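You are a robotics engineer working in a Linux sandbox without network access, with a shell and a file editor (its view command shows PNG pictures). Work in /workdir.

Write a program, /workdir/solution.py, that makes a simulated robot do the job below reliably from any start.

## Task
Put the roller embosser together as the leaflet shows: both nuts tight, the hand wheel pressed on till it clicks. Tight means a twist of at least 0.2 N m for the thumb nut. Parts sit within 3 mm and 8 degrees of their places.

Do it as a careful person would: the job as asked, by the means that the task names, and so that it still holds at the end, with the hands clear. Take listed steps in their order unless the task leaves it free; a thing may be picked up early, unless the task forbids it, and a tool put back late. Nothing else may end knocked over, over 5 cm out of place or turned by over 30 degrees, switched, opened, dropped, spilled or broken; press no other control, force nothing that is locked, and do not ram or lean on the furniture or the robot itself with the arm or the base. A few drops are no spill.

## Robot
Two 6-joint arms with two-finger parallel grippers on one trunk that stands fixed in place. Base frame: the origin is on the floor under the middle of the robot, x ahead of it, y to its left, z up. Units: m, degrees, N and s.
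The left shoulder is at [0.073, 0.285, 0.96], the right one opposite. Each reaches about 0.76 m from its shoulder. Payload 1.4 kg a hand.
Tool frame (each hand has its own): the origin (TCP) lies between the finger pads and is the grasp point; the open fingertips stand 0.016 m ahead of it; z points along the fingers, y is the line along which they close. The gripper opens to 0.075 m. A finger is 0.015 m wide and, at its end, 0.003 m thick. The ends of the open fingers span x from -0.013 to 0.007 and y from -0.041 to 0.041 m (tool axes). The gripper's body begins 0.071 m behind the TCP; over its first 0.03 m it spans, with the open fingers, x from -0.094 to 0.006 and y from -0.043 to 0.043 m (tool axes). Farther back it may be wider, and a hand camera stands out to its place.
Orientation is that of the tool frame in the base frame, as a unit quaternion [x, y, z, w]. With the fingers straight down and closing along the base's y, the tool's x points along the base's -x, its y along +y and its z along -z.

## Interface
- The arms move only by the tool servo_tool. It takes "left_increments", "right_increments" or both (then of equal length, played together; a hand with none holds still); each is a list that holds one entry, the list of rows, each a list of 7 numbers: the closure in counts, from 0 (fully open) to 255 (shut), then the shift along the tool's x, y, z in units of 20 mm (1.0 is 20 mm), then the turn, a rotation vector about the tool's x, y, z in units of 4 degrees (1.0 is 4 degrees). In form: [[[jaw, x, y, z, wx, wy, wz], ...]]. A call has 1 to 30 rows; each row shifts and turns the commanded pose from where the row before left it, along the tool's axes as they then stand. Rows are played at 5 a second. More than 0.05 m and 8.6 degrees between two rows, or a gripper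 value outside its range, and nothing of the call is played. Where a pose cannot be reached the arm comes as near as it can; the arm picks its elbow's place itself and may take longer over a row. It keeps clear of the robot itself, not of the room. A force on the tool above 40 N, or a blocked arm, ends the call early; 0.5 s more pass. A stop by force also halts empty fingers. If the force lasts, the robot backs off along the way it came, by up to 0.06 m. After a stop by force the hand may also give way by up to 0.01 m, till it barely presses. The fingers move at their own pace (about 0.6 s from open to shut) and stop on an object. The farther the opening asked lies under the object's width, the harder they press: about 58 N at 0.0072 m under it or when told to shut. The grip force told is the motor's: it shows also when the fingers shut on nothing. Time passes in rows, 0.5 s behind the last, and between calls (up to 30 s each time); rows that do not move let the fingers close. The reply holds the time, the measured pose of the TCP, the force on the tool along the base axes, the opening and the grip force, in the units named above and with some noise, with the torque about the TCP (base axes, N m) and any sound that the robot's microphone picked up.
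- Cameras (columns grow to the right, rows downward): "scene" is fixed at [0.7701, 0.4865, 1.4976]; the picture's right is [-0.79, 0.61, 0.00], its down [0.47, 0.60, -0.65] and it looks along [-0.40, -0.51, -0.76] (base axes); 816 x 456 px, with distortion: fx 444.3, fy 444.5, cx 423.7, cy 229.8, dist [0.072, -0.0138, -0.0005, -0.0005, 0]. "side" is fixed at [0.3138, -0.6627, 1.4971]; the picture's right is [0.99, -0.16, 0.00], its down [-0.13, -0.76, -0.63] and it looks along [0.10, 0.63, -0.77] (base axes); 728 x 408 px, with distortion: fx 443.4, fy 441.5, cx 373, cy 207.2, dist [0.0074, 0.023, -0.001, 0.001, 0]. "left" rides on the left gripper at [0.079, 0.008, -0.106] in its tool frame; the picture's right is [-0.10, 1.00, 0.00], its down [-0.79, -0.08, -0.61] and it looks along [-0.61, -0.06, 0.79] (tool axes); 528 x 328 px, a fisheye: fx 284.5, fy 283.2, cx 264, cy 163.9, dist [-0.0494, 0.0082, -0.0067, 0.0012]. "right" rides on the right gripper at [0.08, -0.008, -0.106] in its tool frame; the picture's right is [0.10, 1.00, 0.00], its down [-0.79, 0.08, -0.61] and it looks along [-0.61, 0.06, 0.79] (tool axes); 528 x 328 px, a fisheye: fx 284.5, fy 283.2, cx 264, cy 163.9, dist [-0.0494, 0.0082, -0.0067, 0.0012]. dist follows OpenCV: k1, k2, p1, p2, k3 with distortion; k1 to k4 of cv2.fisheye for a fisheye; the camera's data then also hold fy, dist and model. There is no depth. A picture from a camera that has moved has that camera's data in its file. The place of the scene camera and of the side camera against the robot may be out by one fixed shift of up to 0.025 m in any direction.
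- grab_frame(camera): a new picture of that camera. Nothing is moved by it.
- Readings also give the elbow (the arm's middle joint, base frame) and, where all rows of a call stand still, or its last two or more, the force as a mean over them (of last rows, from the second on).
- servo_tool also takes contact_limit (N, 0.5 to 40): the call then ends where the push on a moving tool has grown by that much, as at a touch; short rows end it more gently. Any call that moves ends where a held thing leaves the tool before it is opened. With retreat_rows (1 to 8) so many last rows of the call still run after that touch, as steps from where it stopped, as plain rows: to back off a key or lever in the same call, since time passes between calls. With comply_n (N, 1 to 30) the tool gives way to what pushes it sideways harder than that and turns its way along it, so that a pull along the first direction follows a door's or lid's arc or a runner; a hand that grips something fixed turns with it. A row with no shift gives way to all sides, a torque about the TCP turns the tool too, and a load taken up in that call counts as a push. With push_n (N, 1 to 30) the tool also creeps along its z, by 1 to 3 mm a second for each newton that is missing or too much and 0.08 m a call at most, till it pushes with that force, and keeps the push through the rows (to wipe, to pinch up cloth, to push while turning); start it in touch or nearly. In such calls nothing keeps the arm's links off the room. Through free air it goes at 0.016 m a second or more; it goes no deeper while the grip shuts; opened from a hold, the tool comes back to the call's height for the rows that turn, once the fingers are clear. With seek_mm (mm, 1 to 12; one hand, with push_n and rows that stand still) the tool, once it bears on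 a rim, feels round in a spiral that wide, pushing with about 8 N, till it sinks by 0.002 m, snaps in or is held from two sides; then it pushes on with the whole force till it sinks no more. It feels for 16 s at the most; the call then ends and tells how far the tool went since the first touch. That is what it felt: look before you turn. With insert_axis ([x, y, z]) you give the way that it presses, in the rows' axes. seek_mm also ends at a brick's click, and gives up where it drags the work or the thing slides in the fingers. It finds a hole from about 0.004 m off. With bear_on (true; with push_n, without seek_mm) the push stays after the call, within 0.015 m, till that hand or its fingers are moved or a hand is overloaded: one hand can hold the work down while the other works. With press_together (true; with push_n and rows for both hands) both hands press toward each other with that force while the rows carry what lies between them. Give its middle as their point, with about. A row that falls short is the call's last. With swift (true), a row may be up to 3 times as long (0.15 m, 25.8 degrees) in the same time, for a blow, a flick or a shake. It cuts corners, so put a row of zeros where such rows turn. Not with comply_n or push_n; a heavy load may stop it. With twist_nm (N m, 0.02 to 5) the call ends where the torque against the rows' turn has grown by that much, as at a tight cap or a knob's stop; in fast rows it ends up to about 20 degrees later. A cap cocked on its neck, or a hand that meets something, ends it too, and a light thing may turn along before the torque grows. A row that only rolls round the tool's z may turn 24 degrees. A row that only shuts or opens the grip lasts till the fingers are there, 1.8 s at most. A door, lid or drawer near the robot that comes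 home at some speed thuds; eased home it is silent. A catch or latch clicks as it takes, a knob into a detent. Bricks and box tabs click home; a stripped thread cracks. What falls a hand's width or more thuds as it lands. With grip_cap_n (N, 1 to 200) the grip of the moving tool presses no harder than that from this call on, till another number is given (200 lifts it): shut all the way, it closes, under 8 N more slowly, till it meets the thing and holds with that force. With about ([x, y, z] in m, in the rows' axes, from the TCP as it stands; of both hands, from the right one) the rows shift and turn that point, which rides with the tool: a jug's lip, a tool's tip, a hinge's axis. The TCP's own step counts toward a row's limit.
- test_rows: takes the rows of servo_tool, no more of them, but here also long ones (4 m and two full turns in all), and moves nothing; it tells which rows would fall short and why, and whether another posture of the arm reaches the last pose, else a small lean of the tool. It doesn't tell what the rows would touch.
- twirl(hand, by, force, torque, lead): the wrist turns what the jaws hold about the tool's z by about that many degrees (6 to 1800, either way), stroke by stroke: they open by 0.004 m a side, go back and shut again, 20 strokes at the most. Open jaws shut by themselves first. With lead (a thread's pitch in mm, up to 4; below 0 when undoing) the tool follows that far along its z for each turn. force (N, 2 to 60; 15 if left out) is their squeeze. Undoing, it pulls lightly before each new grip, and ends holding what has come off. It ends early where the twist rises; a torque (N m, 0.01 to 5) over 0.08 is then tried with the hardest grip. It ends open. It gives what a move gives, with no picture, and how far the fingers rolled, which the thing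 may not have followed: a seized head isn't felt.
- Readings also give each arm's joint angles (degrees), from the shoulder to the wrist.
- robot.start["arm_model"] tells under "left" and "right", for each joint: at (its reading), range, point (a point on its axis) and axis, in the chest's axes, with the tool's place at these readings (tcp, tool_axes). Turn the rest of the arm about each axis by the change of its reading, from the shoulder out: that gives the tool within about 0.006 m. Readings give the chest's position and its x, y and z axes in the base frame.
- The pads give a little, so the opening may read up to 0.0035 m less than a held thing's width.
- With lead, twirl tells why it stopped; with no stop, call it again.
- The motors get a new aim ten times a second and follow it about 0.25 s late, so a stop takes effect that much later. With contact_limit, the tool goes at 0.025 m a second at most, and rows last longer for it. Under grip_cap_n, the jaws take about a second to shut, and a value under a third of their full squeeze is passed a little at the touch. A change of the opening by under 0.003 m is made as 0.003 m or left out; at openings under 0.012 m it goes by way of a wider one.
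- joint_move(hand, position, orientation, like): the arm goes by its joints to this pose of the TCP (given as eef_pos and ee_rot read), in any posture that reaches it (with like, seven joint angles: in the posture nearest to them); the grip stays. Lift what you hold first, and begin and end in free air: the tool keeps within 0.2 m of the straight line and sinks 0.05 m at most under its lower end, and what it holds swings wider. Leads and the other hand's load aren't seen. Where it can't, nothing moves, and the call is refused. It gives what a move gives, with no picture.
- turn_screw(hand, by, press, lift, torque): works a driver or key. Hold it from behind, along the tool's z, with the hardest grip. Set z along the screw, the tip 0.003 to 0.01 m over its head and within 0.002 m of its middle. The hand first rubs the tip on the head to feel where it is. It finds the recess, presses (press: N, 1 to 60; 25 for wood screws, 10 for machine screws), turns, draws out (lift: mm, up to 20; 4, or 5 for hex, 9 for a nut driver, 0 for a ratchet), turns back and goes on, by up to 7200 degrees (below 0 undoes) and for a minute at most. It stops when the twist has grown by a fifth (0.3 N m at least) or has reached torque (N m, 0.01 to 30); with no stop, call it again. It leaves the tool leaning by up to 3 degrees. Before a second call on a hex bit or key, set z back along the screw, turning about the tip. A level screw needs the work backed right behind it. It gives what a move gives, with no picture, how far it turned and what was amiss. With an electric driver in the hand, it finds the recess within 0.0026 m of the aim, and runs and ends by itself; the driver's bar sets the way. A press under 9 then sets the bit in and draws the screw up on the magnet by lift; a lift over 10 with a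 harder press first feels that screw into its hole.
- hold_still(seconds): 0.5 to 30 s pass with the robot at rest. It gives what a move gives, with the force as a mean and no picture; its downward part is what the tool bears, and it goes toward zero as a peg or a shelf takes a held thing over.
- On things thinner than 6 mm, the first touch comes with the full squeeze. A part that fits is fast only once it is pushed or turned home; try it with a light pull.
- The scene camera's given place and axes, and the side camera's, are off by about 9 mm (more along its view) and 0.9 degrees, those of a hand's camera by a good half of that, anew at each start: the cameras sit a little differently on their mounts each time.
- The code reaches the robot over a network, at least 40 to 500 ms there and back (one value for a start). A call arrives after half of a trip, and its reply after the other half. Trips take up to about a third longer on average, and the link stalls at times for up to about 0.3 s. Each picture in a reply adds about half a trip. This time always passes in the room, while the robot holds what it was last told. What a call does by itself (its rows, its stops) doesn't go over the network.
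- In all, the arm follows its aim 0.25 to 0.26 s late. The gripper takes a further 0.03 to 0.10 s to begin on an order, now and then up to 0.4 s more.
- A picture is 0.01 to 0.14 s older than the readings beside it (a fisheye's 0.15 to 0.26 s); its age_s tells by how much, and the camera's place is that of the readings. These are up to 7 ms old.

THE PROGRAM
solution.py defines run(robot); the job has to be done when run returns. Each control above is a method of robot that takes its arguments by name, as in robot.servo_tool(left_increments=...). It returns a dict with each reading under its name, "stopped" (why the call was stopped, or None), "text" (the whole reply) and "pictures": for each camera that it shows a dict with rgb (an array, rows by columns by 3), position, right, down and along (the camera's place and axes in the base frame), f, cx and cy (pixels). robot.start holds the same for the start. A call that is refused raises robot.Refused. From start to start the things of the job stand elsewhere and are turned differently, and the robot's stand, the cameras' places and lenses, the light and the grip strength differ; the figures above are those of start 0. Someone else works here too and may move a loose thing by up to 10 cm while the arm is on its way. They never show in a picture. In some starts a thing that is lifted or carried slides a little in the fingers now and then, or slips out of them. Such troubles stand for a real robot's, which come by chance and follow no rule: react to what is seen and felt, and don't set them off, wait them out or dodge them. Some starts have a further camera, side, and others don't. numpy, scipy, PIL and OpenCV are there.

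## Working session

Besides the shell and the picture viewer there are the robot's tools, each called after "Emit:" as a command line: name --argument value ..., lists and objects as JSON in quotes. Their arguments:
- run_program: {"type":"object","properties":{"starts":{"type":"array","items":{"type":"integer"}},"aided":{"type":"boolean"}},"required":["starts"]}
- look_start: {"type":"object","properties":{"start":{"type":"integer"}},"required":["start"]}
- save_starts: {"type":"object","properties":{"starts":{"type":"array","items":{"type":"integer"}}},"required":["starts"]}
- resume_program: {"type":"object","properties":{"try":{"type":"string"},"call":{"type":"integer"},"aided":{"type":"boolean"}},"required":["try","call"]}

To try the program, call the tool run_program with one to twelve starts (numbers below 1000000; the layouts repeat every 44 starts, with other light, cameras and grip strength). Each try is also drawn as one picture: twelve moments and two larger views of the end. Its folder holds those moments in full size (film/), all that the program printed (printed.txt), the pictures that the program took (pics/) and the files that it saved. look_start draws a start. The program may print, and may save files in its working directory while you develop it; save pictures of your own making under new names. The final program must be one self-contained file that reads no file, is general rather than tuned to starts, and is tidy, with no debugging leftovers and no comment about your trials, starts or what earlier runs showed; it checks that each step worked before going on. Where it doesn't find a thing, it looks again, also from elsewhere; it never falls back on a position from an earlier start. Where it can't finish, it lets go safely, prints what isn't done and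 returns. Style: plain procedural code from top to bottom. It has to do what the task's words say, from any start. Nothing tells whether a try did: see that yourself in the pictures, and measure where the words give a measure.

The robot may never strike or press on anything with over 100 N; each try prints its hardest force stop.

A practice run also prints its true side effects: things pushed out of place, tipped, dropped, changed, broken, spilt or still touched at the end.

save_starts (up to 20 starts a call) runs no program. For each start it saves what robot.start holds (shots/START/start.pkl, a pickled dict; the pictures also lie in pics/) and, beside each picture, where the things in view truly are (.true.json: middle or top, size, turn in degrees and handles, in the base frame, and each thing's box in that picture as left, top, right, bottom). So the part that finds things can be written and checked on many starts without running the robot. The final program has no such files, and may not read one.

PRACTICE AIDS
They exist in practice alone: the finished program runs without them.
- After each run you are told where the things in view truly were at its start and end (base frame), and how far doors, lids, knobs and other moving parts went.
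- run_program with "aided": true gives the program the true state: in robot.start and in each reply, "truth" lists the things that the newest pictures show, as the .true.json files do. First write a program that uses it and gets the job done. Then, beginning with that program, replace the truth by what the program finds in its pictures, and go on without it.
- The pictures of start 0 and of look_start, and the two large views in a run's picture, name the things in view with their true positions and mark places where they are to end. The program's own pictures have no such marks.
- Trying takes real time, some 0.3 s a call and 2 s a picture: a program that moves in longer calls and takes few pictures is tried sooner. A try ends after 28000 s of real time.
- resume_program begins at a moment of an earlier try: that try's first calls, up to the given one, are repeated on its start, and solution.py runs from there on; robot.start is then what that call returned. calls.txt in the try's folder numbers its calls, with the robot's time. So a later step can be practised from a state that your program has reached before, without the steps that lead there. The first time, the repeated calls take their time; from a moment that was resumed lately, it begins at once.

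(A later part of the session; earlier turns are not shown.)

```bash
cd /workdir; cat src/g_detect.py src/j_survey.py
```

```text
# ---------------------------------------------------------------- finding the parts

# Mean and scatter of log(red / green), log(blue / green) and log(brightness), with the table top as white.
COLOURS = {"frame": ((0.62, 0.16, -0.05), (0.22, 0.09, 0.45)), "bridge": ((0.56, 0.15, 0.0), (0.2, 0.09, 0.4)),
           "pad": ((1.45, -0.15, -0.3), (0.33, 0.15, 0.7)), "half": ((0.16, -0.92, -0.3), (0.15, 0.3, 0.9)),
           "flower": ((0.19, -1.05, -0.1), (0.13, 0.32, 0.5)), "wheel": ((-1.3, -0.02, -0.6), (0.33, 0.12, 0.6)),
           "rubber": ((0.03, 0.0, -2.05), (0.14, 0.14, 0.45)), "double": ((0.02, -0.1, -0.5), (0.12, 0.14, 0.65)),
           "nut": ((-0.06, 0.09, 0.1), (0.08, 0.11, 0.5)), "feed": ((-0.04, 0.04, 0.3), (0.06, 0.07, 0.3)),
           "mat": ((-0.36, -0.16, -0.92), (0.09, 0.08, 0.32)), "wood": ((0.11, -0.3, -0.15), (0.07, 0.13, 0.3))}
# The ways a part can lie, each with the turn about the vertical after which it looks the same.
UPRIGHT, ON_SIDE, ON_END = np.eye(4), turn(Y, 90), turn(X, 90)
LIES = {"half": [(UPRIGHT, 180), (turn(X, 180), 180), (ON_SIDE, 360), (ON_END, 360)],
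        "double": [(UPRIGHT, 180), (ON_SIDE, 180), (ON_END, 180)], "pad": [(UPRIGHT, 180), (ON_SIDE, 180), (ON_END, 180)],
        "nut": [(UPRIGHT, 1), (ON_END, 180)], "wheel": [(UPRIGHT, 180), (ON_SIDE, 1)],
        "frame": [(UPRIGHT, 360)], "rubber": [(UPRIGHT, 360)], "flower": [(UPRIGHT, 180)],
        "bridge": [(UPRIGHT, 180)], "feed": [(UPRIGHT, 180)]}
# The share of its edges that the pictures have to bear out for a part to count as found.
LEAST_SUPPORT = {"frame": 0.27, "bridge": 0.36, "rubber": 0.23, "flower": 0.22, "feed": 0.36, "wheel": 0.33,
                 "pad": 0.33, "half": 0.33, "double": 0.38, "nut": 0.52}
STUB = np.outer(np.arange(96, 110), X) * MM
GRID = np.stack(np.meshgrid(np.arange(-204, 261, 4), np.arange(-580, 561, 4), [0], indexing="ij"), -1)[:, :, 0] * MM


def beyond_mat(cell, points):
    """How far outside the mat's edge the points lie, along the mat's x and y."""
    return np.abs(apply(inverse(cell["mat"]["pose"]), points)[..., :2]) - MAT_HALF * MM


def on_base(cell, points):
    """Which points are over the frame's base, once it is known."""
    if "frame" not in cell:
        return np.zeros(points.shape[:-1], bool)
    return (np.abs(apply(inverse(cell["frame"]["pose"]), points)[..., :2]) < BASE_HALF).all(-1)


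def ground_height(cell, points):
    off_mat = beyond_mat(cell, points).max(-1) > 0
    return cell["mat"]["pose"][2, 3] + MM * np.where(on_base(cell, points), BASE_TOP, -MAT_THICKNESS * off_mat)


def resting(cell, kind, where):
    """The pose moved up or down till the part's lowest corners are on the ground."""
    corners = apply(where, SHAPES[kind]["corners"])
    lowest = corners[:, 2].min()
    return shift(z=ground_height(cell, corners[corners[:, 2] < lowest + 1.5 * MM].mean(0)) - lowest) @ where


def bell(features, mean, scatter):
    squares = np.square((features - np.float32(mean)) / np.float32(scatter))
    return np.exp(-0.5 * squares @ np.ones(3, np.float32)) / np.float32(np.prod(scatter))


def colour_features(view):
    logs = np.log(balanced(view) + 0.04)
    features = np.dstack([logs[..., 0] - logs[..., 1], logs[..., 2] - logs[..., 1], logs.max(2)])
    features[view["rgb"].max(2) > 245, 1] *= 1.5
    return features


def study_colours(cell, view, sought=None):
    """Adds to a view its colour features, how likely each pixel is bare ground, and which pixels nothing known covers."""
    features = colour_features(view)
    rows, columns = features.shape[:2]
    coarse = np.stack(np.meshgrid(np.arange(0.5, columns, 2), np.arange(0.5, rows, 2)), -1)
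    view["rays"] = sight_lines(view["lens"], coarse)
    ground = on_plane(view["camera"], view["rays"], cell["mat"]["pose"][2, 3])
    outside = cv2.resize(beyond_mat(cell, ground).max(1).reshape(coarse.shape[:2]), (columns, rows))
    base = on_base(cell, on_plane(view["camera"], view["rays"], cell["mat"]["pose"][2, 3] + BASE_TOP * MM))
    base = cv2.resize(cv2.dilate(base.reshape(coarse.shape[:2]).astype(np.float32), np.ones((9, 9))), (columns, rows))
    table, small = np.zeros(3, np.float32), features[::4, ::4]
    for scatter in ((0.08, 0.08, 0.35), (0.04, 0.05, 0.15)):
        weights = (bell(small, table, scatter) * (outside[::4, ::4] > 0))[:, :, None] + np.float32(1e-3)
        table = cv2.GaussianBlur(small * weights, (0, 0), 6) / cv2.GaussianBlur(weights, (0, 0), 6)[:, :, None]
    view["features"] = features.astype(np.float16)
    view["ground"] = ((outside > -3 * MM) * bell(features, cv2.resize(table, (columns, rows)), (0.035, 0.045, 0.11))
                      + (outside < 3 * MM) * bell(features, *COLOURS["mat"]) + base * bell(features, *COLOURS["frame"])
                      + np.where(np.abs(outside + 3 * MM) < 8 * MM, 1, 0.03) * bell(features, *COLOURS["wood"])).astype(np.float32)
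    view["open"] = np.ones(coarse.shape[:2], np.float32)
    cover(view, gripper_shape(view["opening"])["pieces"][:7], view["camera"] @ inverse(view["arm"]["mount"]), 0.2)
    for thing in [cell["rests"], STAND] + cell["things"]:
        if thing is not sought:
            cover(view, thing["shape"]["pieces"][thing is cell.get("frame"):], thing["pose"], thing["shape"]["radius"])


def cover(view, pieces, where, radius):
    """Marks the pixels that show these convex pieces."""
    camera = inverse(where) @ view["camera"]
    rays = view["rays"] @ camera[:3, :3].T
    near = np.flatnonzero(np.linalg.norm(np.cross(rays, camera[:3, 3]), axis=1) < radius + 2 * MM)
    view["open"].flat[near[blocked(pieces, camera[:3, 3] + rays[near], camera[:3, 3], 1.5 * MM)]] = 0


def evidence(view, kind):
    """For each pixel, from -1 (surely not the colour of this kind of part) to 1 (surely so)."""
    own = bell(view["features"].astype(np.float32), *COLOURS[kind])
    return cv2.morphologyEx((own - view["ground"] - 1) / (own + view["ground"] + 1), cv2.MORPH_OPEN, np.ones((3, 3)))


def openness(view, pixels):
    return sample(view["open"], pixels / 2 - 0.25) * in_picture(view, pixels)


def from_above(cell, views, images, height):
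    """What the images show on the grid, at a height over the ground, and how well each place is seen."""
    points = apply(cell["mat"]["pose"], GRID.reshape(-1, 3))
    points[:, 2] = ground_height(cell, points) + height
    total, weights = 0, 1e-9
    for view, image in zip(views, images):
        local = apply(inverse(view["camera"]), points)
        pixels = project(view["lens"], local)
        weight = openness(view, pixels) * (0.3 / np.linalg.norm(local, axis=1)) ** 5
        total, weights = total + weight * sample(image, pixels), weights + weight
    return ((total - 0.02) / (weights + 0.02)).reshape(GRID.shape[:2]).astype(np.float32), weights.reshape(GRID.shape[:2])


def orientations(kind):
    step = 15 if SHAPES[kind]["radius"] < 0.04 else 4
    return [turn(Z, yaw) @ lie for lie, period in LIES[kind] for yaw in range(0, period, step)]


def likely_places(cell, views, images, kind, count):
    """Places where a patch has the part's colour and outline from above, each with the orientations that suit it."""
    shape, turns = SHAPES[kind], orientations(kind)
    above = from_above(cell, views, images, {"double": 20, "wheel": 24, "rubber": 18, "flower": 18}.get(kind, 10) * MM)[0]
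    if kind not in ("frame", "bridge"):
        length = 19 if shape["radius"] < 0.04 else 45
        above -= np.maximum(*[cv2.morphologyEx(above, cv2.MORPH_OPEN, np.ones(size)) for size in ((1, length), (length, 1))]) + 1
    half, scores = int(shape["radius"] / (4 * MM)) + 3, []
    skin = shape["skin"][np.abs(shape["skin"][:, 0]) < (0.05 if kind in ROLLERS else 1)]
    for where in turns:
        inside = np.zeros((2 * half + 1, 2 * half + 1), np.float32)
        inside[tuple((half + apply(where, skin)[:, :2] / (4 * MM)).round().astype(int).T)] = 1
        around = cv2.dilate(inside, np.ones((5, 5))) - inside
        scores.append(cv2.filter2D(above, -1, inside / inside.sum() - 0.4 * around / around.sum()).astype(np.float16))
    scores = np.array(scores)
    best, places = scores.max(0).astype(float), []
    best -= 12 * np.maximum(GRID[..., 0] - 0.17, 0) + 9 * (GRID[..., 0] < -0.19)
    while len(places) < count and best.max() > -0.45:
        row, column = np.unravel_index(best.argmax(), best.shape)
        local = scores[:, row, column]
        suited = local > local.max() - (0.16 if shape["radius"] > 0.04 else 9)
        turned = pose(cell["mat"]["pose"][:3, :3])
        place = apply(cell["mat"]["pose"], GRID[row, column])
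        places.append((np.r_[place[:2], ground_height(cell, place)], [turned @ where for where, keep in zip(turns, suited) if keep]))
        best[np.linalg.norm(GRID - GRID[row, column], axis=2) < max(0.022, 0.4 * shape["radius"])] = -9
    return places


def best_views(views, place, count):
    """The numbers of the views that show a place best."""
    marks = []
    for view in views:
        local = apply(inverse(view["camera"]), place + 0.015 * np.array([X + Z, Z - X, Y + Z, Z - Y, Z]))
        marks.append(openness(view, project(view["lens"], local)).mean() ** 2 / np.linalg.norm(local[-1]) ** 2)
    return [k for k in np.argsort(marks)[::-1][:count] if marks[k] > 0.2 * max(marks)]


def rate_pose(view, field, image, kind, where, moves):
    """How well edges and colour bear out a part at this pose plus each of the moves, and how much of it is in view."""
    shape, in_camera = SHAPES[kind], inverse(view["camera"]) @ where
    eye, moves = inverse(in_camera)[:3, 3], moves @ view["camera"][:3, :3]
    edges = drawn_edges(view, in_camera, *outline(shape, eye), shape["step"])
    if edges["length"].sum() < 30:
        return np.zeros(len(moves)), np.zeros(len(moves)), 0.0
    edges = thinned(edges, 48 if shape["radius"] < 0.04 else 120)
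    weights = openness(view, edges["pixels"]) / len(edges["pixels"])
    lines = agreement(field, edges["pixels"] + np.einsum("nij,mj->mni", edges["drift"], moves), edges["normals"]) @ weights
    facing = (shape["normals"] * unit(eye - shape["skin"])).sum(1).clip(0)
    if kind in ROLLERS:
        facing *= np.abs(shape["skin"][:, 0]) < 0.049
    chosen = np.searchsorted(np.cumsum(facing), spaced(0, facing.sum(), facing.sum() / 40))
    pixels, slope = project(view["lens"], apply(in_camera, shape["skin"][chosen]), True)
    colour = sample(image, pixels + np.einsum("nij,mj->mni", slope, moves)) @ openness(view, pixels) / len(pixels)
    return lines, colour, weights.sum()


def leaning(cell, kind, place, turns):
    """The orientations, and those that the part takes where it hangs over the edge of the mat."""
    beyond = beyond_mat(cell, place)
    if abs(beyond.max()) > 0.024 or SHAPES[kind]["radius"] > 0.04 or len(turns) > 100:
        return turns
    outward = cell["mat"]["pose"][:3, beyond.argmax()]
    axis = np.cross(Z, outward * np.sign(outward @ (place - cell["mat"]["pose"][:3, 3])))
    return turns + [turn(axis, tilt) @ where for tilt in (20, 31, 43) for where in turns if abs(where[2, 1]) < 0.5]


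def propped(turns):
    """Orientations of a part that has fallen with one side on something low."""
    return [turn(spin(np.radians(way) * Z) @ X, 27) @ where for way in range(0, 360, 45) for where in turns[::2]]


def settle(cell, views, thing, others, reaches=(3, 3, 2)):
    """Fits a part that lies on the ground; a part that comes out nearly level is fitted again as level."""
    kind = thing["kind"]
    raised = kind in ("bridge", "feed")
    tilted = raised or np.abs(thing["pose"][2, :3]).max() < np.cos(np.radians(1))
    for first in (True, False):
        thing["spread"] = spread_of((4 * MM, 4 * MM, (5 if raised else 0.8) * MM), (6, 6, 8) if tilted else (0.3, 0.3, 8))
        adjust(views, [thing], reaches, others)
        axis = np.abs(thing["pose"][2, :3]).argmax()
        up = thing["pose"][:3, axis] * np.sign(thing["pose"][2, axis])
        if angle_between(up, Z) < {"bridge": 0, "feed": 2.5}.get(kind, 7):
            thing["pose"], tilted = nudged(thing["pose"], np.r_[0, 0, 0, np.cross(up, Z)]), False
        if first and not raised:
            thing["pose"] = resting(cell, kind, thing["pose"])


def merit(thing):
    """The length of a fitted thing's edges that is borne out, less what chance would give."""
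    return thing["seen"] * (thing["support"] - 0.24)


def bareness(views, points):
    """The share of these points at which, and just beside which, the views show bare ground."""
    bare, shown = 0.5, 1.0
    for view in views:
        pixels = project(view["lens"], apply(inverse(view["camera"]), points))
        weights = openness(view, pixels)
        bare += sample(cv2.erode(view["ground"] / (view["ground"] + 20), np.ones((3, 3))), pixels) @ weights
        shown += weights.sum()
    return bare / shown


def appraise(views, thing, others):
    """Notes how much of a fitted part looks like bare ground, and how much better its edges match there than a little aside."""
    moves = [np.zeros(2)] + [radius * spin((k * np.pi / 4 + radius) * Z)[0, :2] for radius in (4, 7) for k in range(8)]
    borne = np.zeros(len(moves))
    for view in views:
        edges = edges_of(view, thing, *visible_outline(view, thing, others))
        if len(edges["points"]) > 5:
            borne += [edge_terms(view, dict(edges, pixels=edges["pixels"] + move), 2)[2] @ edges["length"] for move in moves]
    thing["distinct"] = (borne[0] - borne[1:].max()) / max(thing["seen"], 60)
    thing["bare"] = bareness(views, apply(thing["pose"], thing["shape"]["skin"][::5]))


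def borne_out(thing, expected=False):
    """Whether an appraised part is really there. Less is asked of one that is where it was expected."""
    support, distinct = thing["support"] / LEAST_SUPPORT[thing["kind"]], thing["distinct"]
    if thing["seen"] < 60 or thing["bare"] > 0.3 and thing["kind"] not in ("nut", "double"):
        return False
    if expected:
        return support > 1.3 or support > 0.8 and distinct > 0.03 or distinct > 0.13
    return support > 1 and distinct > 0.03 or distinct > 0.22


def with_groove(view, found, before):
    """The pose of a half bearing, turned over if need be: the wall of its groove shows dark red, its back doesn't."""
    eye = unit((inverse(found) @ view["camera"])[:3, 3])
    if abs(eye[0]) > 0.7:
        return found
    if abs(eye[2]) < 0.5 or abs(eye[1]) < 0.25 * abs(eye[2]):
        return found if found[:3, 2] @ before[:3, 2] > 0 else found @ turn(X, 180)
    facing = found if eye[2] > 0 else found @ turn(X, 180)
    top = np.array([[(x, y, 7) for x in range(-7, 8, 2)] for y in np.r_[-8.3, 8.3, -4.2:4.3:1.2]]) * MM
    pixels = project(view["lens"], apply(inverse(view["camera"]) @ facing, top.reshape(-1, 3))).reshape(len(top), -1, 2)
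    logs = np.log(sample(cv2.GaussianBlur(view["rgb"], (0, 0), 0.5).astype(np.float32), pixels) + 6)
    redness = np.median(logs[..., 0] - logs[..., 1], axis=1)
    return facing if (redness[2:-1] + redness[3:]).max() - redness[:2].sum() > 0.36 else facing @ turn(X, 180)


def fit_at(cell, views, images, kind, place, turns, others, reach=0.008):
    """The part near a place that suits the views best, with its mark, or None."""
    chosen = best_views(views, place, 3)
    if not chosen:
        return None
    views, images = [views[k] for k in chosen], [images[k] for k in chosen]
    nearness = min(np.linalg.norm(view["camera"][:3, 3] - place) for view in views)
    fields = [line_field(view, 1.6 if nearness > 0.22 else 2.2) for view in views]
    colour_weight = 0.08 if kind == "double" else 0.25
    heights = {"bridge": (0, 4, 8, 12), "feed": (0, 8)}.get(kind, (0,))
    moves = np.stack(np.meshgrid(*[np.arange(-reach, reach + 1e-6, 2 * MM)] * 2, np.array(heights) * MM), -1).reshape(-1, 3)

    def rate(where, steps):
        lines, colour, seen = zip(*[rate_pose(*shown, kind, where, steps) for shown in zip(views, fields, images)])
        return sum(lines) / (sum(seen) + 0.1), sum(colour) / (sum(seen) + 0.1)

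    guesses, fitted = [], []
    for where in leaning(cell, kind, place, turns):
        where = resting(cell, kind, shift(*place) @ where)
        lines, colour = rate(where, moves)
        marks = lines + colour_weight * colour
        guesses.append((marks.max(), shift(*moves[marks.argmax()]) @ where))
    for _, where in sorted(guesses, key=lambda guess: -guess[0])[:5]:
        thing = make_thing(kind, where, spread_of((3 * MM, 3 * MM, 4 * MM), (9, 5, 2)))
        if kind in ROLLERS + ("bridge",):
            thing["spread"] = spread_of((3 * MM, 3 * MM, 4 * MM), (10, 5, 2) if kind == "bridge" else (0.1, 0.3, 2), where[:3, :3])
            search_thing(views, thing, others)
        settle(cell, views, thing, others)
        thing["colour"] = rate(thing["pose"], np.zeros((1, 3)))[1][0]
        fitted.append(thing)
    best = max(fitted, key=lambda thing: merit(thing) / fitted[0]["seen"] + colour_weight * thing["colour"])
    if kind == "half":
        over = make_thing(kind, best["pose"] @ turn(X, 180))
        settle(cell, views, over, others)
        best = dict(max(best, over, key=merit), colour=best["colour"])
    if kind == "rubber" and bareness(views, apply(best["pose"], STUB)) > bareness(views, apply(best["pose"], -STUB)):
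        best["pose"] = best["pose"] @ turn(Z, 180)
        settle(cell, views, best, others)
    appraise(views, best, others)
    return best


def overlap(a, b):
    """Whether two parts would be in each other's place."""
    return (distance_to(b["shape"]["pieces"], apply(inverse(b["pose"]) @ a["pose"], a["shape"]["skin"])) < 0).mean() > 0.04


# ---------------------------------------------------------------- surveying the table

NEARLY_SHUT = 0.014
SURVEY_SPOTS = {"left": [(-50, 270), (140, 330), (80, 60), (-110, 60)],
                "right": [(-110, -80), (60, -170), (-70, -270), (150, -400), (20, -440), (-120, -430)]}


def raised_views(cell, swing):
    """A view from each hand, drawn in and swung outward by so many degrees."""
    ways = []
    for arm in cell["arms"]:
        arm["asked"] = NEARLY_SHUT
        way = through_joints(arm, park_joints(arm, swing))
        ways.append((arm, way + way[-1:]))
    play(cell, ways)
    return [take_view(cell, arm) for arm in cell["arms"]]


def first_views(cell):
    """The pictures of the start, and more till they tell how the cameras sit and where the mat is."""
    views = [make_view(arm, cell["robot"].start["pictures"][arm["hand"]], arm["opening"]) for arm in cell["arms"]]
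    for swing in (20, 0, 35, -10):
        views += raised_views(cell, swing)
        for arm in cell["arms"]:
            own = [view for view in views if view["arm"] is arm]
            find_mount(arm, own)
            find_white(arm, own)
        cell["mat"] = find_mat(views)
        if cell["mat"]:
            return views
    raise Trouble("the mat with the kit was not found")


def view_of(cell, arm, spot, distance, aside=0):
    park(cell, other_arm(cell, arm))
    if not arm["held"]:
        arm["asked"] = NEARLY_SHUT
    travel(cell, arm, viewpoint(cell, arm, spot, distance, aside)[0])
    return take_view(cell, arm)


def tour(cell, arm, aside=0):
    return [view_of(cell, arm, apply(cell["mat"]["pose"], (x * MM, y * MM, 0)), 0.29, aside) for x, y in SURVEY_SPOTS[arm["hand"]]]


def best_viewer(cell, spot):
    return min((arm for arm in cell["arms"] if not arm["held"]), key=lambda arm: np.linalg.norm(spot - arm["shoulder"]))


def fit_camera(view, things, others, reaches, enough):
    """Fits a view's camera and copies of the things in it, searching more widely unless they match well enough. Returns the copies."""
    start, best = view["camera"], None
    for width in (1, 2.5):
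        view["camera"], copies = start, [dict(thing) for thing in things]
        search_camera(view, copies, copies + others, spread_of(2 * MM * width, 0.5 * width))
        adjust([view], copies, reaches, copies + others, CAMERA_SPREAD * width ** 1.5)
        match = sum(thing["seen"] * thing["support"] for thing in copies) / sum(thing["seen"] for thing in copies)
        if not best or match > best[0] + 0.1:
            best = match, view["camera"], copies
        if match > enough:
            break
    _, view["camera"], copies = best
    return copies


def align(cell, view, doubted=None):
    """Fits a view's camera to the mat and to the parts that lie where they are known to."""
    known = [thing for thing in cell["things"] if thing is not doubted and not (thing["seat"] and doubted is cell["frame"])
             and np.linalg.norm(thing["pose"][:3, 3] - view["camera"][:3, 3]) < 0.33 + thing["shape"]["radius"]]
    fit_camera(view, [dict(thing, spread=spread_of(0.7 * MM, 0.5)) for thing in [cell["mat"]] + known], [], (3, 3, 2), 0.5)
    view["arm"]["beyond"] = gap(true_tool(view["arm"], view["read"]), view["camera"] @ inverse(view["arm"]["mount"]))


def prepare(cell, view):
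    align(cell, view)
    study_colours(cell, view)
    return view


def missing(cell, kind):
    return COUNTS[kind] - sum(thing["kind"] == kind for thing in cell["things"])


def accept(cell, views, thing):
    """Adds a part to those known, if it is borne out and in no other's place. Returns whether it did."""
    if not thing or not borne_out(thing) or thing["colour"] < -0.55 and thing["distinct"] < 0.22:
        return False
    if any(overlap(thing, other) for other in cell["things"]):
        return False
    if thing["distinct"] < 0.25 and any(np.linalg.norm(place - thing["pose"][:3, 3]) < 0.025 for place in cell["mirages"]):
        return False
    if thing["kind"] in ("flower", "wheel") and thing["pose"][:3, 0] @ (cell["mat"]["pose"][:3, 1] - 2 * Z) > 0:
        thing["pose"] = thing["pose"] @ turn(Z, 180)
    cell["things"].append(thing)
    for view in views:
        cover(view, thing["shape"]["pieces"], thing["pose"], thing["shape"]["radius"])
    return True


def find_parts(cell, views, kind, closer_looks=0):
    """Finds the missing parts of a kind in the views, taking so many closer views of places that are in doubt."""
    images, small = [evidence(view, kind) for view in views], SHAPES[kind]["radius"] < 0.04
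    for place, turns in likely_places(cell, views, images, kind, 2 * missing(cell, kind) + 3):
        taken = any(distance_to(thing["shape"]["pieces"], apply(inverse(thing["pose"]), [place + 0.01 * Z]))[0] < 0.006
                    for thing in cell["things"])
        if missing(cell, kind) and not taken:
            if closer_looks > 0:
                views.append(prepare(cell, view_of(cell, best_viewer(cell, place), place, 0.19 if small else 0.25, 30)))
                images.append(evidence(views[-1], kind))
            thing = fit_at(cell, views, images, kind, place, turns, cell["things"], 0.02 if kind == "double" else 0.008)
            if not accept(cell, views, thing) and closer_looks > 0 and small and thing and thing["colour"] > -0.2:
                accept(cell, views, fit_at(cell, views, images, kind, place, propped(turns), cell["things"]))
            closer_looks -= 1


def fit_together(cell, views):
    """Fits the mat, the parts, the cameras and the arms' errors to each other."""
    mat, things = cell["mat"], cell["things"]
    mat["spread"] = spread_of(4 * MM, (0.001, 0.001, 2))
    for thing in things:
        level = np.abs(thing["pose"][2, :3]).max() > np.cos(np.radians(0.5)) and thing["kind"] != "bridge"
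        thing["spread"] = spread_of(4 * MM, (0.1, 0.1, 4) if level else 4)
    for arm in cell["arms"]:
        arm["error"] = usual_error(arm)
    adjust(views, [mat] + things, (4, 4, 3, 2, 2, 2), things, CAMERA_SPREAD, cell["arms"])
    cell.update({kind: make_thing(kind, mat["pose"]) for kind in ("ground", "rests", "rim")})
    cell["leaflet"] = make_thing("leaflet", mat["pose"] @ LEAFLET_ON_MAT)


def study_views(cell, views):
    for arm in cell["arms"]:
        find_white(arm, [view for view in views if view["arm"] is arm])
    cell["mat"] = find_mat(views)
    align_with_mat(views, cell["mat"], cell["arms"])
    fit_together(cell, views)
    for view in views:
        study_colours(cell, view)
    for kind in COUNTS:
        find_parts(cell, views, kind)
        if kind in ("frame", "feed", "half", "nut"):
            for view in views:
                align(cell, view)
            fit_together(cell, views)
    for arm in cell["arms"]:
        arm["error weights"] = 0.5 * (arm["fit weights"] + arm["error weights"])


def survey(cell):
    """Finds the mat and the parts, and learns by how much each arm's readings are out."""
    views = first_views(cell)
    for arm in cell["arms"]:
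        views += tour(cell, arm)
    study_views(cell, views)
    for kind in COUNTS:
        if missing(cell, kind):
            find_parts(cell, views, kind, 3)
    cell["frame"] = the_frame(cell)


def the_frame(cell, near=None):
    """The frame among the known things; if it is missing, it is looked for."""
    if missing(cell, "frame"):
        search(cell, "frame", near)
    if missing(cell, "frame"):
        raise Trouble("the frame was not found")
    return next(thing for thing in cell["things"] if thing["kind"] == "frame")


def loose_parts(cell):
    return [thing for thing in cell["things"] if thing["kind"] != "frame" and not thing["seat"]]


def among(thing, things):
    return any(other is thing for other in things)


def forget(cell, thing):
    cell["things"] = [other for other in cell["things"] if other is not thing]


def find_again(cell, views, kind):
    """Finds the missing parts of a kind in the views, and first those that the views show to have been moved."""
    moved = []
    for thing in loose_parts(cell):
        guess = make_thing(thing["kind"], thing["pose"], spread_of(MM, 1))
        nearest = sorted(views, key=lambda view: apart(view["camera"], thing["pose"])[0])[:3]
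        adjust(nearest, [guess], (3, 2, 2), [other for other in cell["things"] if other is not thing])
        if guess["seen"] > 150 and guess["support"] < 0.8 * LEAST_SUPPORT[thing["kind"]]:
            forget(cell, thing)
            moved.append(thing["kind"])
    for view in views:
        study_colours(cell, view)
    for one in COUNTS:
        if one == kind or one in moved:
            find_parts(cell, views, one)


def search(cell, kind, near=None):
    """Looks for a missing part: round the place where it was, then over the whole table, each time from other sides."""
    for aside in (0, 40, -40):
        views = []
        if near is not None:
            views += [prepare(cell, view_of(cell, best_viewer(cell, near), near + offset * Y, 0.3, aside)) for offset in (0.04, -0.04)]
            find_again(cell, views, kind)
        if missing(cell, kind):
            views += [prepare(cell, view) for arm in cell["arms"] if not arm["held"] for view in tour(cell, arm, aside)]
            find_again(cell, views, kind)
        if missing(cell, kind):
            find_parts(cell, views, kind, 4)
        if not missing(cell, kind):
            return
        cell["mirages"] = []
```

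```bash
cd /workdir; cat src/l_handle.py src/m_frame.py src/p_build.py
```

```text
# ---------------------------------------------------------------- taking a part and setting it down

# A held part's blurred outline makes it seem nearer to the camera by this much.
SEEN_NEARER = 1.1 * MM


def advance(cell, arm, tool, speed=0.08, share=1.0):
    """Moves the command by what lies between the tool and a pose, so that the arm's present lag is made up for."""
    step = share * gap(arm["read"], reading_for(arm, tool))
    play(cell, [(arm, line(arm["aim"], nudged(arm["aim"], step), speed))])


def settle_at(cell, arm, tool, tolerance=0.8 * MM, tries=3):
    for _ in range(tries):
        distance, angle = apart(tool_now(arm), tool)
        if distance > tolerance or angle > 0.8:
            advance(cell, arm, tool, share=0.85)


def refit(cell, view, thing):
    """Fits a loose part to a close view. Returns whether it is still about there."""
    kind, guesses, others = thing["kind"], [], [other for other in cell["things"] if other is not thing]
    align(cell, view, thing)
    study_colours(cell, view, thing)
    for look_alike in [np.eye(4)] + [turn(X, 180)] * (kind == "half"):
        spread = spread_of((3.5 * MM, 3.5 * MM, 1.5 * MM), (1.5, 1.5, 6 if kind in SLIDERS else 1.5))
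        guess = make_thing(kind, thing["pose"] @ look_alike, spread)
        search_thing([view], guess, others)
        settle(cell, [view], guess, others, (4, 3, 2))
        guesses.append(guess)
    if (thing["unsure"] or max(guess["support"] for guess in guesses) < LEAST_SUPPORT[kind] + 0.12) and SHAPES[kind]["radius"] < 0.04:
        turns = [pose(cell["mat"]["pose"][:3, :3]) @ one for one in orientations(kind)]
        guesses += filter(None, [fit_at(cell, [view], [evidence(view, kind)], kind, thing["pose"][:3, 3], turns, others, 0.014)])
    best = max(guesses, key=merit)
    appraise([view], best, others)
    if kind == "half":
        best["pose"] = with_groove(view, best["pose"], thing["pose"])
    else:
        best["pose"] = min((best["pose"] @ same for same in LOOK_ALIKES[kind]), key=lambda one: apart(one, thing["pose"])[1])
    there = borne_out(best, not thing["unsure"])
    thing.update(pose=best["pose"], unsure=False)
    return there


def edges_from(cell, arm, tool, thing):
    """The edges of a thing that the hand's camera would show with the tool at this pose."""
    view = dict(cell["blank view"], arm=arm, camera=tool @ arm["mount"], opening=arm["asked"])
    return edges_of(view, thing, *visible_outline(view, thing, cell["things"]))


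def go_to_see(cell, arm, thing, ways, earlier=()):
    """Takes the hand to a new side from which its camera shows well where a thing is along these directions."""
    choices = []
    for aside in range(-90, 91, 30):
        for tilt in (10, 30):
            tool, cost = viewpoint(cell, arm, thing["pose"][:3, 3], 0.16 + thing["shape"]["radius"], aside, tilt)
            edges, camera = edges_from(cell, arm, tool, thing), tool @ arm["mount"]
            shown = (edges["length"] @ np.abs(edges["slope"] @ (ways @ camera[:3, :3]).T)).min() * MM
            repeats = sum(apart(camera, other["camera"])[1] < 25 for other in earlier)
            choices.append((np.log(shown + 1) - 0.01 * cost - 0.002 * apart(tool_now(arm), tool)[1] - 2 * repeats, tool))
    travel(cell, arm, max(choices, key=lambda choice: choice[0])[1])


def grasp_pose(plan):
    """The planned grasp on the part as it is now known."""
    return plan["thing"]["pose"] @ plan["symmetry"] @ plan["grasp"] @ plan["skew"]


def hover_over(cell, plan):
    """Brings the open fingers over the part and looks at it, from elsewhere if they hide it. Returns whether it is there."""
    arm, thing = plan["arm"], plan["thing"]
    park(cell, other_arm(cell, arm))
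    arm["asked"] = max(plan["opening"], 0.04)
    screened = not thing["seat"] and edges_from(cell, arm, hover_pose(grasp_pose(plan)), thing)["length"].sum() < 130
    if screened:
        go_to_see(cell, arm, thing, np.array([X, Y]))
        if not refit(cell, take_view(cell, arm), thing):
            return False
    travel(cell, arm, hover_pose(grasp_pose(plan)))
    if thing["seat"]:
        return look_at_frame(cell, arm)["frame seen"]
    if screened:
        align(cell, take_view(cell, arm))
    return screened or refit(cell, take_view(cell, arm), thing)


def take(cell, plan):
    """Closes the fingers on the part and lifts it. Returns whether it is in the hand."""
    arm, thing, tool = plan["arm"], plan["thing"], grasp_pose(plan)
    arm["asked"] = plan["opening"]
    advance(cell, arm, tool @ shift(z=-APPROACH))
    settle_at(cell, arm, tool @ shift(z=-APPROACH), 1.2 * MM, 2)
    advance(cell, arm, tool)
    settle_at(cell, arm, tool, 1.2 * MM, 1)
    set_opening(cell, arm, 0.0)
    if not grips(arm, plan["width"]):
        thing.update(unsure=True, misses=thing["misses"] + 1)
        arm["shunned"].append(tool)
        let_go(cell, arm, plan["opening"], -APPROACH * tool[:3, 2])
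        return False
    arm["in hand"] = arm["as taken"] = squared_up(inverse(tool_now(arm)) @ thing["pose"] @ plan["symmetry"], inverse(plan["grasp"]))
    arm["way back"] = {"held": tool_now(arm) @ arm["in hand"], "pose": thing["pose"], "rise": 0.0, "opening": plan["opening"]}
    arm["held"], arm["width"] = thing, plan["width"]
    thing.update(seat=None, misses=0)
    advance(cell, arm, shift(z=0.03) @ tool_now(arm))
    return True


def squared_up(in_hand, planned):
    """The pose in the hand that the closing fingers leave: as planned, but for what can slide between flat pads."""
    return nudged(planned, gap(planned, in_hand) * (1, 0, 1, 0, 1, 0))


def let_go(cell, arm, opening, away):
    """Opens the fingers, draws the hand back so far, and raises it clear of everything."""
    arm["held"] = None
    set_opening(cell, arm, opening)
    back = shift(*away) @ tool_now(arm)
    way = [reading_for(arm, tool) for tool in (back, shift(z=needed_lift(cell, arm, back)) @ back)]
    way = [nudged(arm["aim"], gap(arm["read"], reading)) for reading in way]
    play(cell, [(arm, line(arm["aim"], way[0], 0.06) + line(way[0], way[1], 0.12))])


def move_frame(cell, where):
    """Notes a new pose of the frame, with all that is in it."""
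    for thing in cell["things"]:
        if thing["seat"]:
            thing["pose"] = where @ thing["seat"]["pose"]
    cell["frame"]["pose"] = where


def fit_held(cell, view):
    """Fits the pose in the hand of what the hand holds: as it was taken, or slid in the fingers if that fits clearly better."""
    arm = view["arm"]
    tool, guesses = tool_now(arm), []
    others = [thing for thing in cell["things"] if thing is not arm["held"]]
    swivel = 1.2 if arm["held"]["kind"] in SMALL else 4
    for slide in (1, 3.5):
        spread = spread_of(np.array([1.5 * slide, 0.6, 1.2 * slide]) * MM, (1.2, swivel * slide, 1.2), tool[:3, :3])
        guess = make_thing(arm["held"]["kind"], tool @ arm["in hand"], spread)
        guess["expected"] = tool @ arm["as taken"]
        search_thing([view], guess, others)
        adjust([view], [guess], (4, 3, 3, 2, 2), others)
        guesses.append(guess)
    slid = merit(guesses[1]) > 1.5 * max(merit(guesses[0]), 0) + 15
    best = guesses[1] if slid else guesses[0]
    if best["seen"] > 80:
        arm["in hand"] = inverse(tool) @ shift(*SEEN_NEARER * unit((best["pose"] - view["camera"])[:3, 3])) @ best["pose"]
        arm["as taken"] = arm["in hand"] if slid else arm["as taken"]
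    arm["held"]["pose"] = tool @ arm["in hand"]


def set_down(cell, arm, release=None):
    """Lays the held part down as planned or, without a plan or if the arm doesn't get there, where that is easy."""
    for release in (release, None):
        release = release or plan_return(cell, arm)
        thing, end = arm["held"], shift(z=release["rise"]) @ release["held"]
        if travel(cell, arm, shift(z=0.02) @ end @ inverse(arm["in hand"])):
            break
    view = take_view(cell, arm)
    align(cell, view, thing)
    fit_held(cell, view)
    settle_at(cell, arm, shift(z=0.008) @ end @ inverse(arm["in hand"]), 1.5 * MM)
    advance(cell, arm, shift(z=-2.5 * MM) @ end @ inverse(arm["in hand"]), 0.03)
    let_go(cell, arm, release["opening"], -0.025 * tool_now(arm)[:3, 2])
    thing["pose"], thing["unsure"] = release["pose"], apart(release["pose"], release["held"])[1] > 5


def look_for(cell, thing):
    """Forgets where a part was and looks for it, beginning there."""
    forget(cell, thing)
    search(cell, thing["kind"], thing["pose"][:3, 3] * (1, 1, 0) + cell["mat"]["pose"][2, 3] * Z)


def pick_up(cell, plan):
    """Looks at the part, and takes it if it lies as planned. Returns whether it is in the hand."""
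    thing, before = plan["thing"], plan["thing"]["pose"]
    there = hover_over(cell, plan)
    distance, angle = apart(before, thing["pose"])
    if there and distance < 0.008 and angle < 10 and take(cell, plan):
        return True
    if not there or thing["misses"] > 1 and not thing["seat"]:
        cell["mirages"] += [before[:3, 3], thing["pose"][:3, 3]]
        look_for(cell, thing)
    return False


def lay_aside(cell, thing, avoid):
    """Moves a part to a free spot that is clear of the things to be avoided."""
    for _ in range(4):
        plan = among(thing, cell["things"]) and plan_aside(cell, thing, avoid)
        try:
            if plan and pick_up(cell, plan):
                set_down(cell, plan["arm"], plan["release"])
                return
        except Slip:
            let_go(cell, plan["arm"], plan["opening"], 0.02 * Z)
            look_for(cell, thing)


def make_room(cell, thing):
    """Moves the nearest loose part, if it may be in the hand's way, to about half the frame's length from this one."""
    points = apply(thing["pose"], thing["shape"]["points"])
    gaps = [(distance_to(other["shape"]["pieces"], apply(inverse(other["pose"]), points)).min(), other)
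            for other in loose_parts(cell) if other is not thing]
    for room, other in sorted(gaps, key=lambda entry: entry[0])[:1]:
        if room < 0.06:
            lay_aside(cell, other, [make_thing("frame", shift(*thing["pose"][:3, 3]) @ pose(cell["mat"]["pose"][:3, :3]))])


def look_at_frame(cell, arm):
    """Takes a view and fits the frame, the hand's place and the pose of what it holds. Returns the view."""
    view = take_view(cell, arm)
    frame = make_thing("frame", cell["frame"]["pose"], spread_of((2.5 * MM, 2.5 * MM, 0.01 * MM), (0.01, 0.01, 1)))
    others = [thing for thing in cell["things"] if thing is not cell["frame"]]
    view["camera"] = tool_now(arm) @ arm["mount"]
    frame = fit_camera(view, [frame], others, (4, 3, 3, 2, 2), 0.38)[0]
    view["frame seen"] = frame["support"] > LEAST_SUPPORT["frame"] or frame["seen"] < 150
    if view["frame seen"]:
        move_frame(cell, frame["pose"])
        arm["beyond"] = gap(true_tool(arm, arm["read"]), view["camera"] @ inverse(arm["mount"]))
    view["camera"] = tool_now(arm) @ arm["mount"]
    if arm["held"]:
        fit_held(cell, view)
    return view


# ---------------------------------------------------------------- sliding the frame to where both hands reach it

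WORK_SPOT, WORK_YAWS = np.array([0.39, 0.0]), (122, 114, 107)
# With its aim this far above the grasp, the soft arm bears a good half of the frame's weight.
EASING = 0.024


def clamp_fits(cell, where, spare):
    """Whether the hand wheel can be pressed with the frame at this pose or that much nearer to the robot."""
    return all(clamp_costs(cell, shift(-nearer) @ where).min() < 20 for nearer in (0, spare))


def working_place(cell):
    """The pose for the frame: near the robot, with room to turn there, and with its back to the right arm."""
    spots = apply(cell["mat"]["pose"], [(x * MM, y * MM, 0) for x in range(-100, 53, 8) for y in range(-128, 129, 16)])
    costs = (((spots[:, :2] - WORK_SPOT) / (0.06, 0.1)) ** 2).sum(1) + 9 * (spots[:, 0] < WORK_SPOT[0] - 0.008)
    for thing in cell["things"] + [cell["rests"]]:
        if thing is not cell["frame"] and not thing["seat"]:
            points = apply(thing["pose"], thing["shape"]["points"][::6])
            room = np.linalg.norm(spots[:, None, :2] - points[:, :2], axis=2).min(1) - np.linalg.norm(BASE_HALF)
            costs += np.minimum((np.maximum(0.05 - room, 0) / 0.025) ** 4, 0.7 if thing["kind"] in SMALL else np.inf)
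    ranked = sorted((cost + 0.02 * (WORK_YAWS[0] - yaw), k, yaw) for k, cost in enumerate(costs) for yaw in WORK_YAWS)
    places = [shift(*spots[k]) @ turn(Z, yaw) for _, k, yaw in ranked[:120]]
    return next((place for spare in (0.015, 0.006) for place in places if clamp_fits(cell, place, spare)), places[0])


def frame_path(start, end):
    """Poses of the frame while it first slides and then turns."""
    step = gap(start, end) * (1, 1, 0, 0, 0, 1)
    slides, turns = int(np.linalg.norm(step[:3]) / 0.009) + 1, int(np.degrees(abs(step[5])) / 4.5) + 1
    shares = [(k / slides, 0) for k in range(slides)] + [(1, k / turns) for k in range(turns)] + [(1, 1)]
    return np.array([nudged(start, step * np.repeat(share, 3)) for share in shares])


def in_the_way(thing, path):
    points = apply(thing["pose"], thing["shape"]["points"][::6])
    gaps = [np.linalg.norm(np.maximum(np.abs(apply(inverse(one), points)[:, :2]) - BASE_HALF, 0), axis=1).min() for one in path]
    return min(gaps) < min(0.02, gaps[0] - 0.003) or gaps[-1] < 0.025


def frame_grasps(cell):
    """Grasps on the frame's tall posts, or on its bridge once that is screwed on, with their widths and openings."""
    fitted = [make_thing(thing["kind"], thing["seat"]["pose"]) for thing in cell["things"] if thing["seat"]]
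    built, found = [make_thing("frame", np.eye(4))] + fitted, []
    holds = [((x, AXIS_Y + y, 74), closing, width) for x in (-SLOT_X, SLOT_X)
             for y, closing, width in ((-STUD_Y, X, 12), (STUD_Y, X, 12), (0, Y, 60))]
    if sum(thing["kind"] == "nut" for thing in fitted) == 2:
        holds = [((x, AXIS_Y, POST_TOP + 10), Y, 24) for x in (-40, 40)]
    for middle, axis, width in holds:
        for tilt in range(-40, 41, 10):
            for closing in (axis, -axis):
                along = -spin(np.radians(tilt) * closing) @ Z
                tool = pose(np.transpose([np.cross(closing, along), closing, along]), np.array(middle) * MM) @ shift(4 * MM)
                opening = min((width + 22) * MM, 0.075)
                rise = max(needed_rise(tool, opening, built, -along, 4 * MM), needed_rise(tool, width * MM, fitted, -along, -0.5 * MM))
                if rise <= 0 and outer_points(tool[None], [opening])[0, :, 2].min() > 0.052:
                    found.append((tool, width * MM, opening))
    return found


def plan_drag(cell, path):
    """The arm and grasp that take the frame farthest along its path, and the part of the path that they manage."""
    grasps, choices = frame_grasps(cell), []
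    if not grasps:
        return None
    tools = path @ np.array([grasp for grasp, _, _ in grasps])[:, None]
    all_costs = reach_costs(cell, tools.reshape(-1, 4, 4)).reshape(2, len(grasps), -1)
    for arm, arm_costs in zip(cell["arms"], all_costs):
        for grasp, costs in zip(grasps, arm_costs):
            count = np.argmax(np.r_[costs > 22, True])
            if count:
                choices.append((count - 0.1 * costs[:count].max() - 0.1 * costs[0], count, arm, grasp))
    best = None
    for mark, count, arm, (grasp, width, opening) in sorted(choices, key=lambda choice: -choice[0]):
        if best and mark <= best["mark"]:
            break
        barred = (k for k in range(0, count, 3) if needed_rise(path[k] @ grasp, opening, [STAND, cell["leaflet"]], Z, 0.022) > 0)
        free = next(barred, count + 2) - 2
        if free > 1 and (not best or mark - count + free > best["mark"]):
            best = {"mark": mark - count + free, "path": path[:free], "thing": cell["frame"], "arm": arm, "grasp": grasp,
                    "width": width, "opening": opening, "symmetry": np.eye(4), "skew": np.eye(4)}
    return best


def drag(cell, plan):
    """Takes hold of the frame, lifts that end off the mat, slides it along the planned path and lets it go."""
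    arm, frame = plan["arm"], cell["frame"]
    settle_at(cell, arm, grasp_pose(plan) @ shift(z=-0.04), 2 * MM, 1)
    advance(cell, arm, grasp_pose(plan))
    set_opening(cell, arm, 0.0)
    if grips(arm, plan["width"]):
        in_hand, sag = inverse(tool_now(arm)) @ frame["pose"], gap(arm["read"], arm["aim"])
        tools = [one @ inverse(in_hand) for one in frame_path(frame["pose"], plan["path"][-1])]
        way = [shift(z=EASING) @ nudged(reading_for(arm, tool), sag) for tool in tools]
        moving = play(cell, [(arm, line(arm["aim"], way[0], 0.06) + way + way[-1:])])
        for _ in range(3):
            behind = gap(tool_now(arm) @ in_hand, plan["path"][-1]) * (1, 1, 0, 0, 0, 1)
            if moving and (np.linalg.norm(behind[:2]) > 8 * MM or abs(behind[5]) > np.radians(3)):
                pivot = (arm["aim"] @ in_hand)[:3, 3]
                moving = play(cell, [(arm, line(arm["aim"], nudged(arm["aim"], 0.8 * behind, pivot), 0.05))])
        rested = tool_now(arm) @ in_hand
        move_frame(cell, shift(*rested[:2, 3], frame["pose"][2, 3]) @ turn(Z, heading(rested[:3, 0])))
        play(cell, [(arm, line(arm["aim"], nudged(reading_for(arm, frame["pose"] @ inverse(in_hand)), sag), 0.04))])
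    let_go(cell, arm, plan["opening"], -0.05 * tool_now(arm)[:3, 2])


def fit_frame(cell, view, doubt):
    """Fits the frame, which may be so far (m) from where it was. Returns whether the view bears it out."""
    guess = make_thing("frame", cell["frame"]["pose"], spread_of((doubt, doubt, 0.01 * MM), (0.01, 0.01, 500 * doubt)))
    others = [thing for thing in cell["things"] if thing is not cell["frame"]]
    search_thing([view], guess, others)
    adjust([view], [guess], (5, 4, 3, 3, 2, 2), others)
    if guess["support"] > LEAST_SUPPORT["frame"]:
        move_frame(cell, guess["pose"])
    return guess["support"] > LEAST_SUPPORT["frame"]


def find_frame(cell):
    """Looks at the frame, and searches for it if it isn't there."""
    frame = cell["frame"]
    spot = apply(frame["pose"], 0.04 * Z)
    view = view_of(cell, best_viewer(cell, spot), spot, 0.25)
    align(cell, view, frame)
    if not fit_frame(cell, view, 0.008):
        built = [thing for thing in cell["things"] if thing is frame or thing["seat"]]
        cell["things"] = [thing for thing in cell["things"] if not (thing is frame or thing["seat"])]
        found = the_frame(cell, frame["pose"][:3, 3])
        forget(cell, found)
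        cell["things"] += built
        move_frame(cell, found["pose"])


def clear_path(cell, path):
    """Lays aside the small parts that are in the frame's way, also those that turn up there meanwhile."""
    ghosts, handled = [make_thing("frame", one) for one in path[::-6]], []
    for _ in range(10):
        waiting = [thing for thing in loose_parts(cell) if thing["kind"] in SMALL and in_the_way(thing, path) and not among(thing, handled)]
        if waiting:
            handled.append(waiting[0])
            lay_aside(cell, waiting[0], ghosts)


def bring_frame(cell):
    """Slides and turns the frame to its working place, unless it is there."""
    goal, frame = working_place(cell), cell["frame"]
    for _ in range(8):
        distance, angle = apart(frame["pose"], goal)
        if distance < 0.022 and angle < 7 and clamp_fits(cell, frame["pose"], 0.006):
            return
        path = frame_path(frame["pose"], goal)
        clear_path(cell, path)
        plan = plan_drag(cell, path)
        if not plan:
            return
        arm = plan["arm"]
        park(cell, other_arm(cell, arm))
        arm["asked"] = plan["opening"]
        travel(cell, arm, grasp_pose(plan) @ shift(z=-0.06))
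        if look_at_frame(cell, arm)["frame seen"]:
            drag(cell, plan)
        find_frame(cell)


# ---------------------------------------------------------------- the assembly, step by step

def candidates(cell, kind):
    """The parts of a kind that may go in next: one that is stuck on its way in, or else the loose ones."""
    things = [thing for thing in cell["things"] if thing["kind"] == kind]
    return [thing for thing in things if thing["seat"] and "stuck" in thing["seat"]] or [thing for thing in things if not thing["seat"]]


def next_move(cell, place):
    """The next move that brings a part nearer to this place. Where there is none, looks again, makes room and sets the frame right."""
    for attempt in range(6):
        if not candidates(cell, place["kind"]):
            search(cell, place["kind"])
        things = candidates(cell, place["kind"])
        if not things:
            raise Trouble("no " + place["name"] + " was found")
        plan = plan_move(cell, things, cell["frame"]["pose"] @ place["pose"])
        if plan:
            return plan
        if attempt == 3:
            bring_frame(cell)
        elif attempt < 5:
            (look_for if attempt in (0, 2) else make_room)(cell, things[0])
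    raise Trouble("the " + place["name"] + " can't be taken where it lies")


def make_move(cell, plan, place):
    """Takes the part, and lays it down anew or puts it in. Returns whether it may now be in its place."""
    arm, thing = plan["arm"], plan["thing"]
    try:
        if not pick_up(cell, plan):
            return bool(thing["seat"])
        if plan["final"] and put_in(cell, plan, place["pose"]):
            return True
        set_down(cell, arm, None if plan["final"] else plan["release"])
    except Slip:
        let_go(cell, arm, plan["opening"], 0.02 * Z)
        if np.linalg.norm((thing["pose"] - cell["frame"]["pose"] @ place["pose"])[:2, 3]) < 0.03:
            return True
        look_for(cell, thing)
        return False
    if plan["final"]:
        find_frame(cell)
        bring_frame(cell)
    return False


def make_tight(cell, arm, nut, place):
    """Screws a nut down till it is tight and seen to be down. Returns False if it is not on its stud or has to come off again."""
    if not sits(cell, arm, nut, place, True):
        return False
    nut["turns"] = 0.0
    for _ in range(6):
        arm, tight = screw_down(cell, nut)
        down = sits(cell, arm, nut, place)
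        if down and tight:
            return True
        if not among(nut, cell["things"]):
            return False
        if down and nut["turns"] > 12:
            # A nut that spins freely on the bridge is upside down.
            note_stuck(cell, nut, nut["pose"] @ TURNED_OVER["nut"])
            return False
        nut["seat"] = place
    raise Trouble("a thumb nut did not get tight")


def make_click(cell, arm, wheel, place):
    """Presses the hand wheel till it is heard to click. Returns False if it is not on its stub."""
    wheel["seat"], wheel["pose"] = place, cell["frame"]["pose"] @ place["pose"]
    for attempt in range(8):
        if attempt in (2, 5) and not sits(cell, arm, wheel, place, True):
            return False
        if cell["clicked"] or press_wheel(cell, attempt):
            return True
    raise Trouble("the hand wheel did not click home")


def fit_part(cell, place):
    """Brings a part to its place in the frame and makes sure of it there, beginning anew after a mishap."""
    make_sure = {"nut": make_tight, "wheel": make_click}.get(place["kind"], sits)
    for arm in cell["arms"]:
        arm["shunned"] = []
    for _ in range(16):
        plan, cell["clicked"] = next_move(cell, place), False
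        if make_move(cell, plan, place) and make_sure(cell, plan["arm"], plan["thing"], place):
            return
    raise Trouble("the " + place["name"] + " did not go in")


def clear_hands(cell):
    """Lays down what a hand still holds, and takes both hands away from the work."""
    for arm in cell["arms"]:
        try:
            if arm["held"]:
                set_down(cell, arm)
        except Slip:
            let_go(cell, arm, arm["way back"]["opening"], 0.02 * Z)
        park(cell, arm)


def run(robot):
    cell, done = make_cell(robot), 0
    try:
        survey(cell)
        bring_frame(cell)
        for place in SEATS:
            fit_part(cell, place)
            done += 1
    except (Trouble, robot.Refused) as trouble:
        print("Stopped:", trouble)
        print("Not done:", ", ".join(place["name"] for place in SEATS[done:]))
    if cell["mat"]:
        clear_hands(cell)
```

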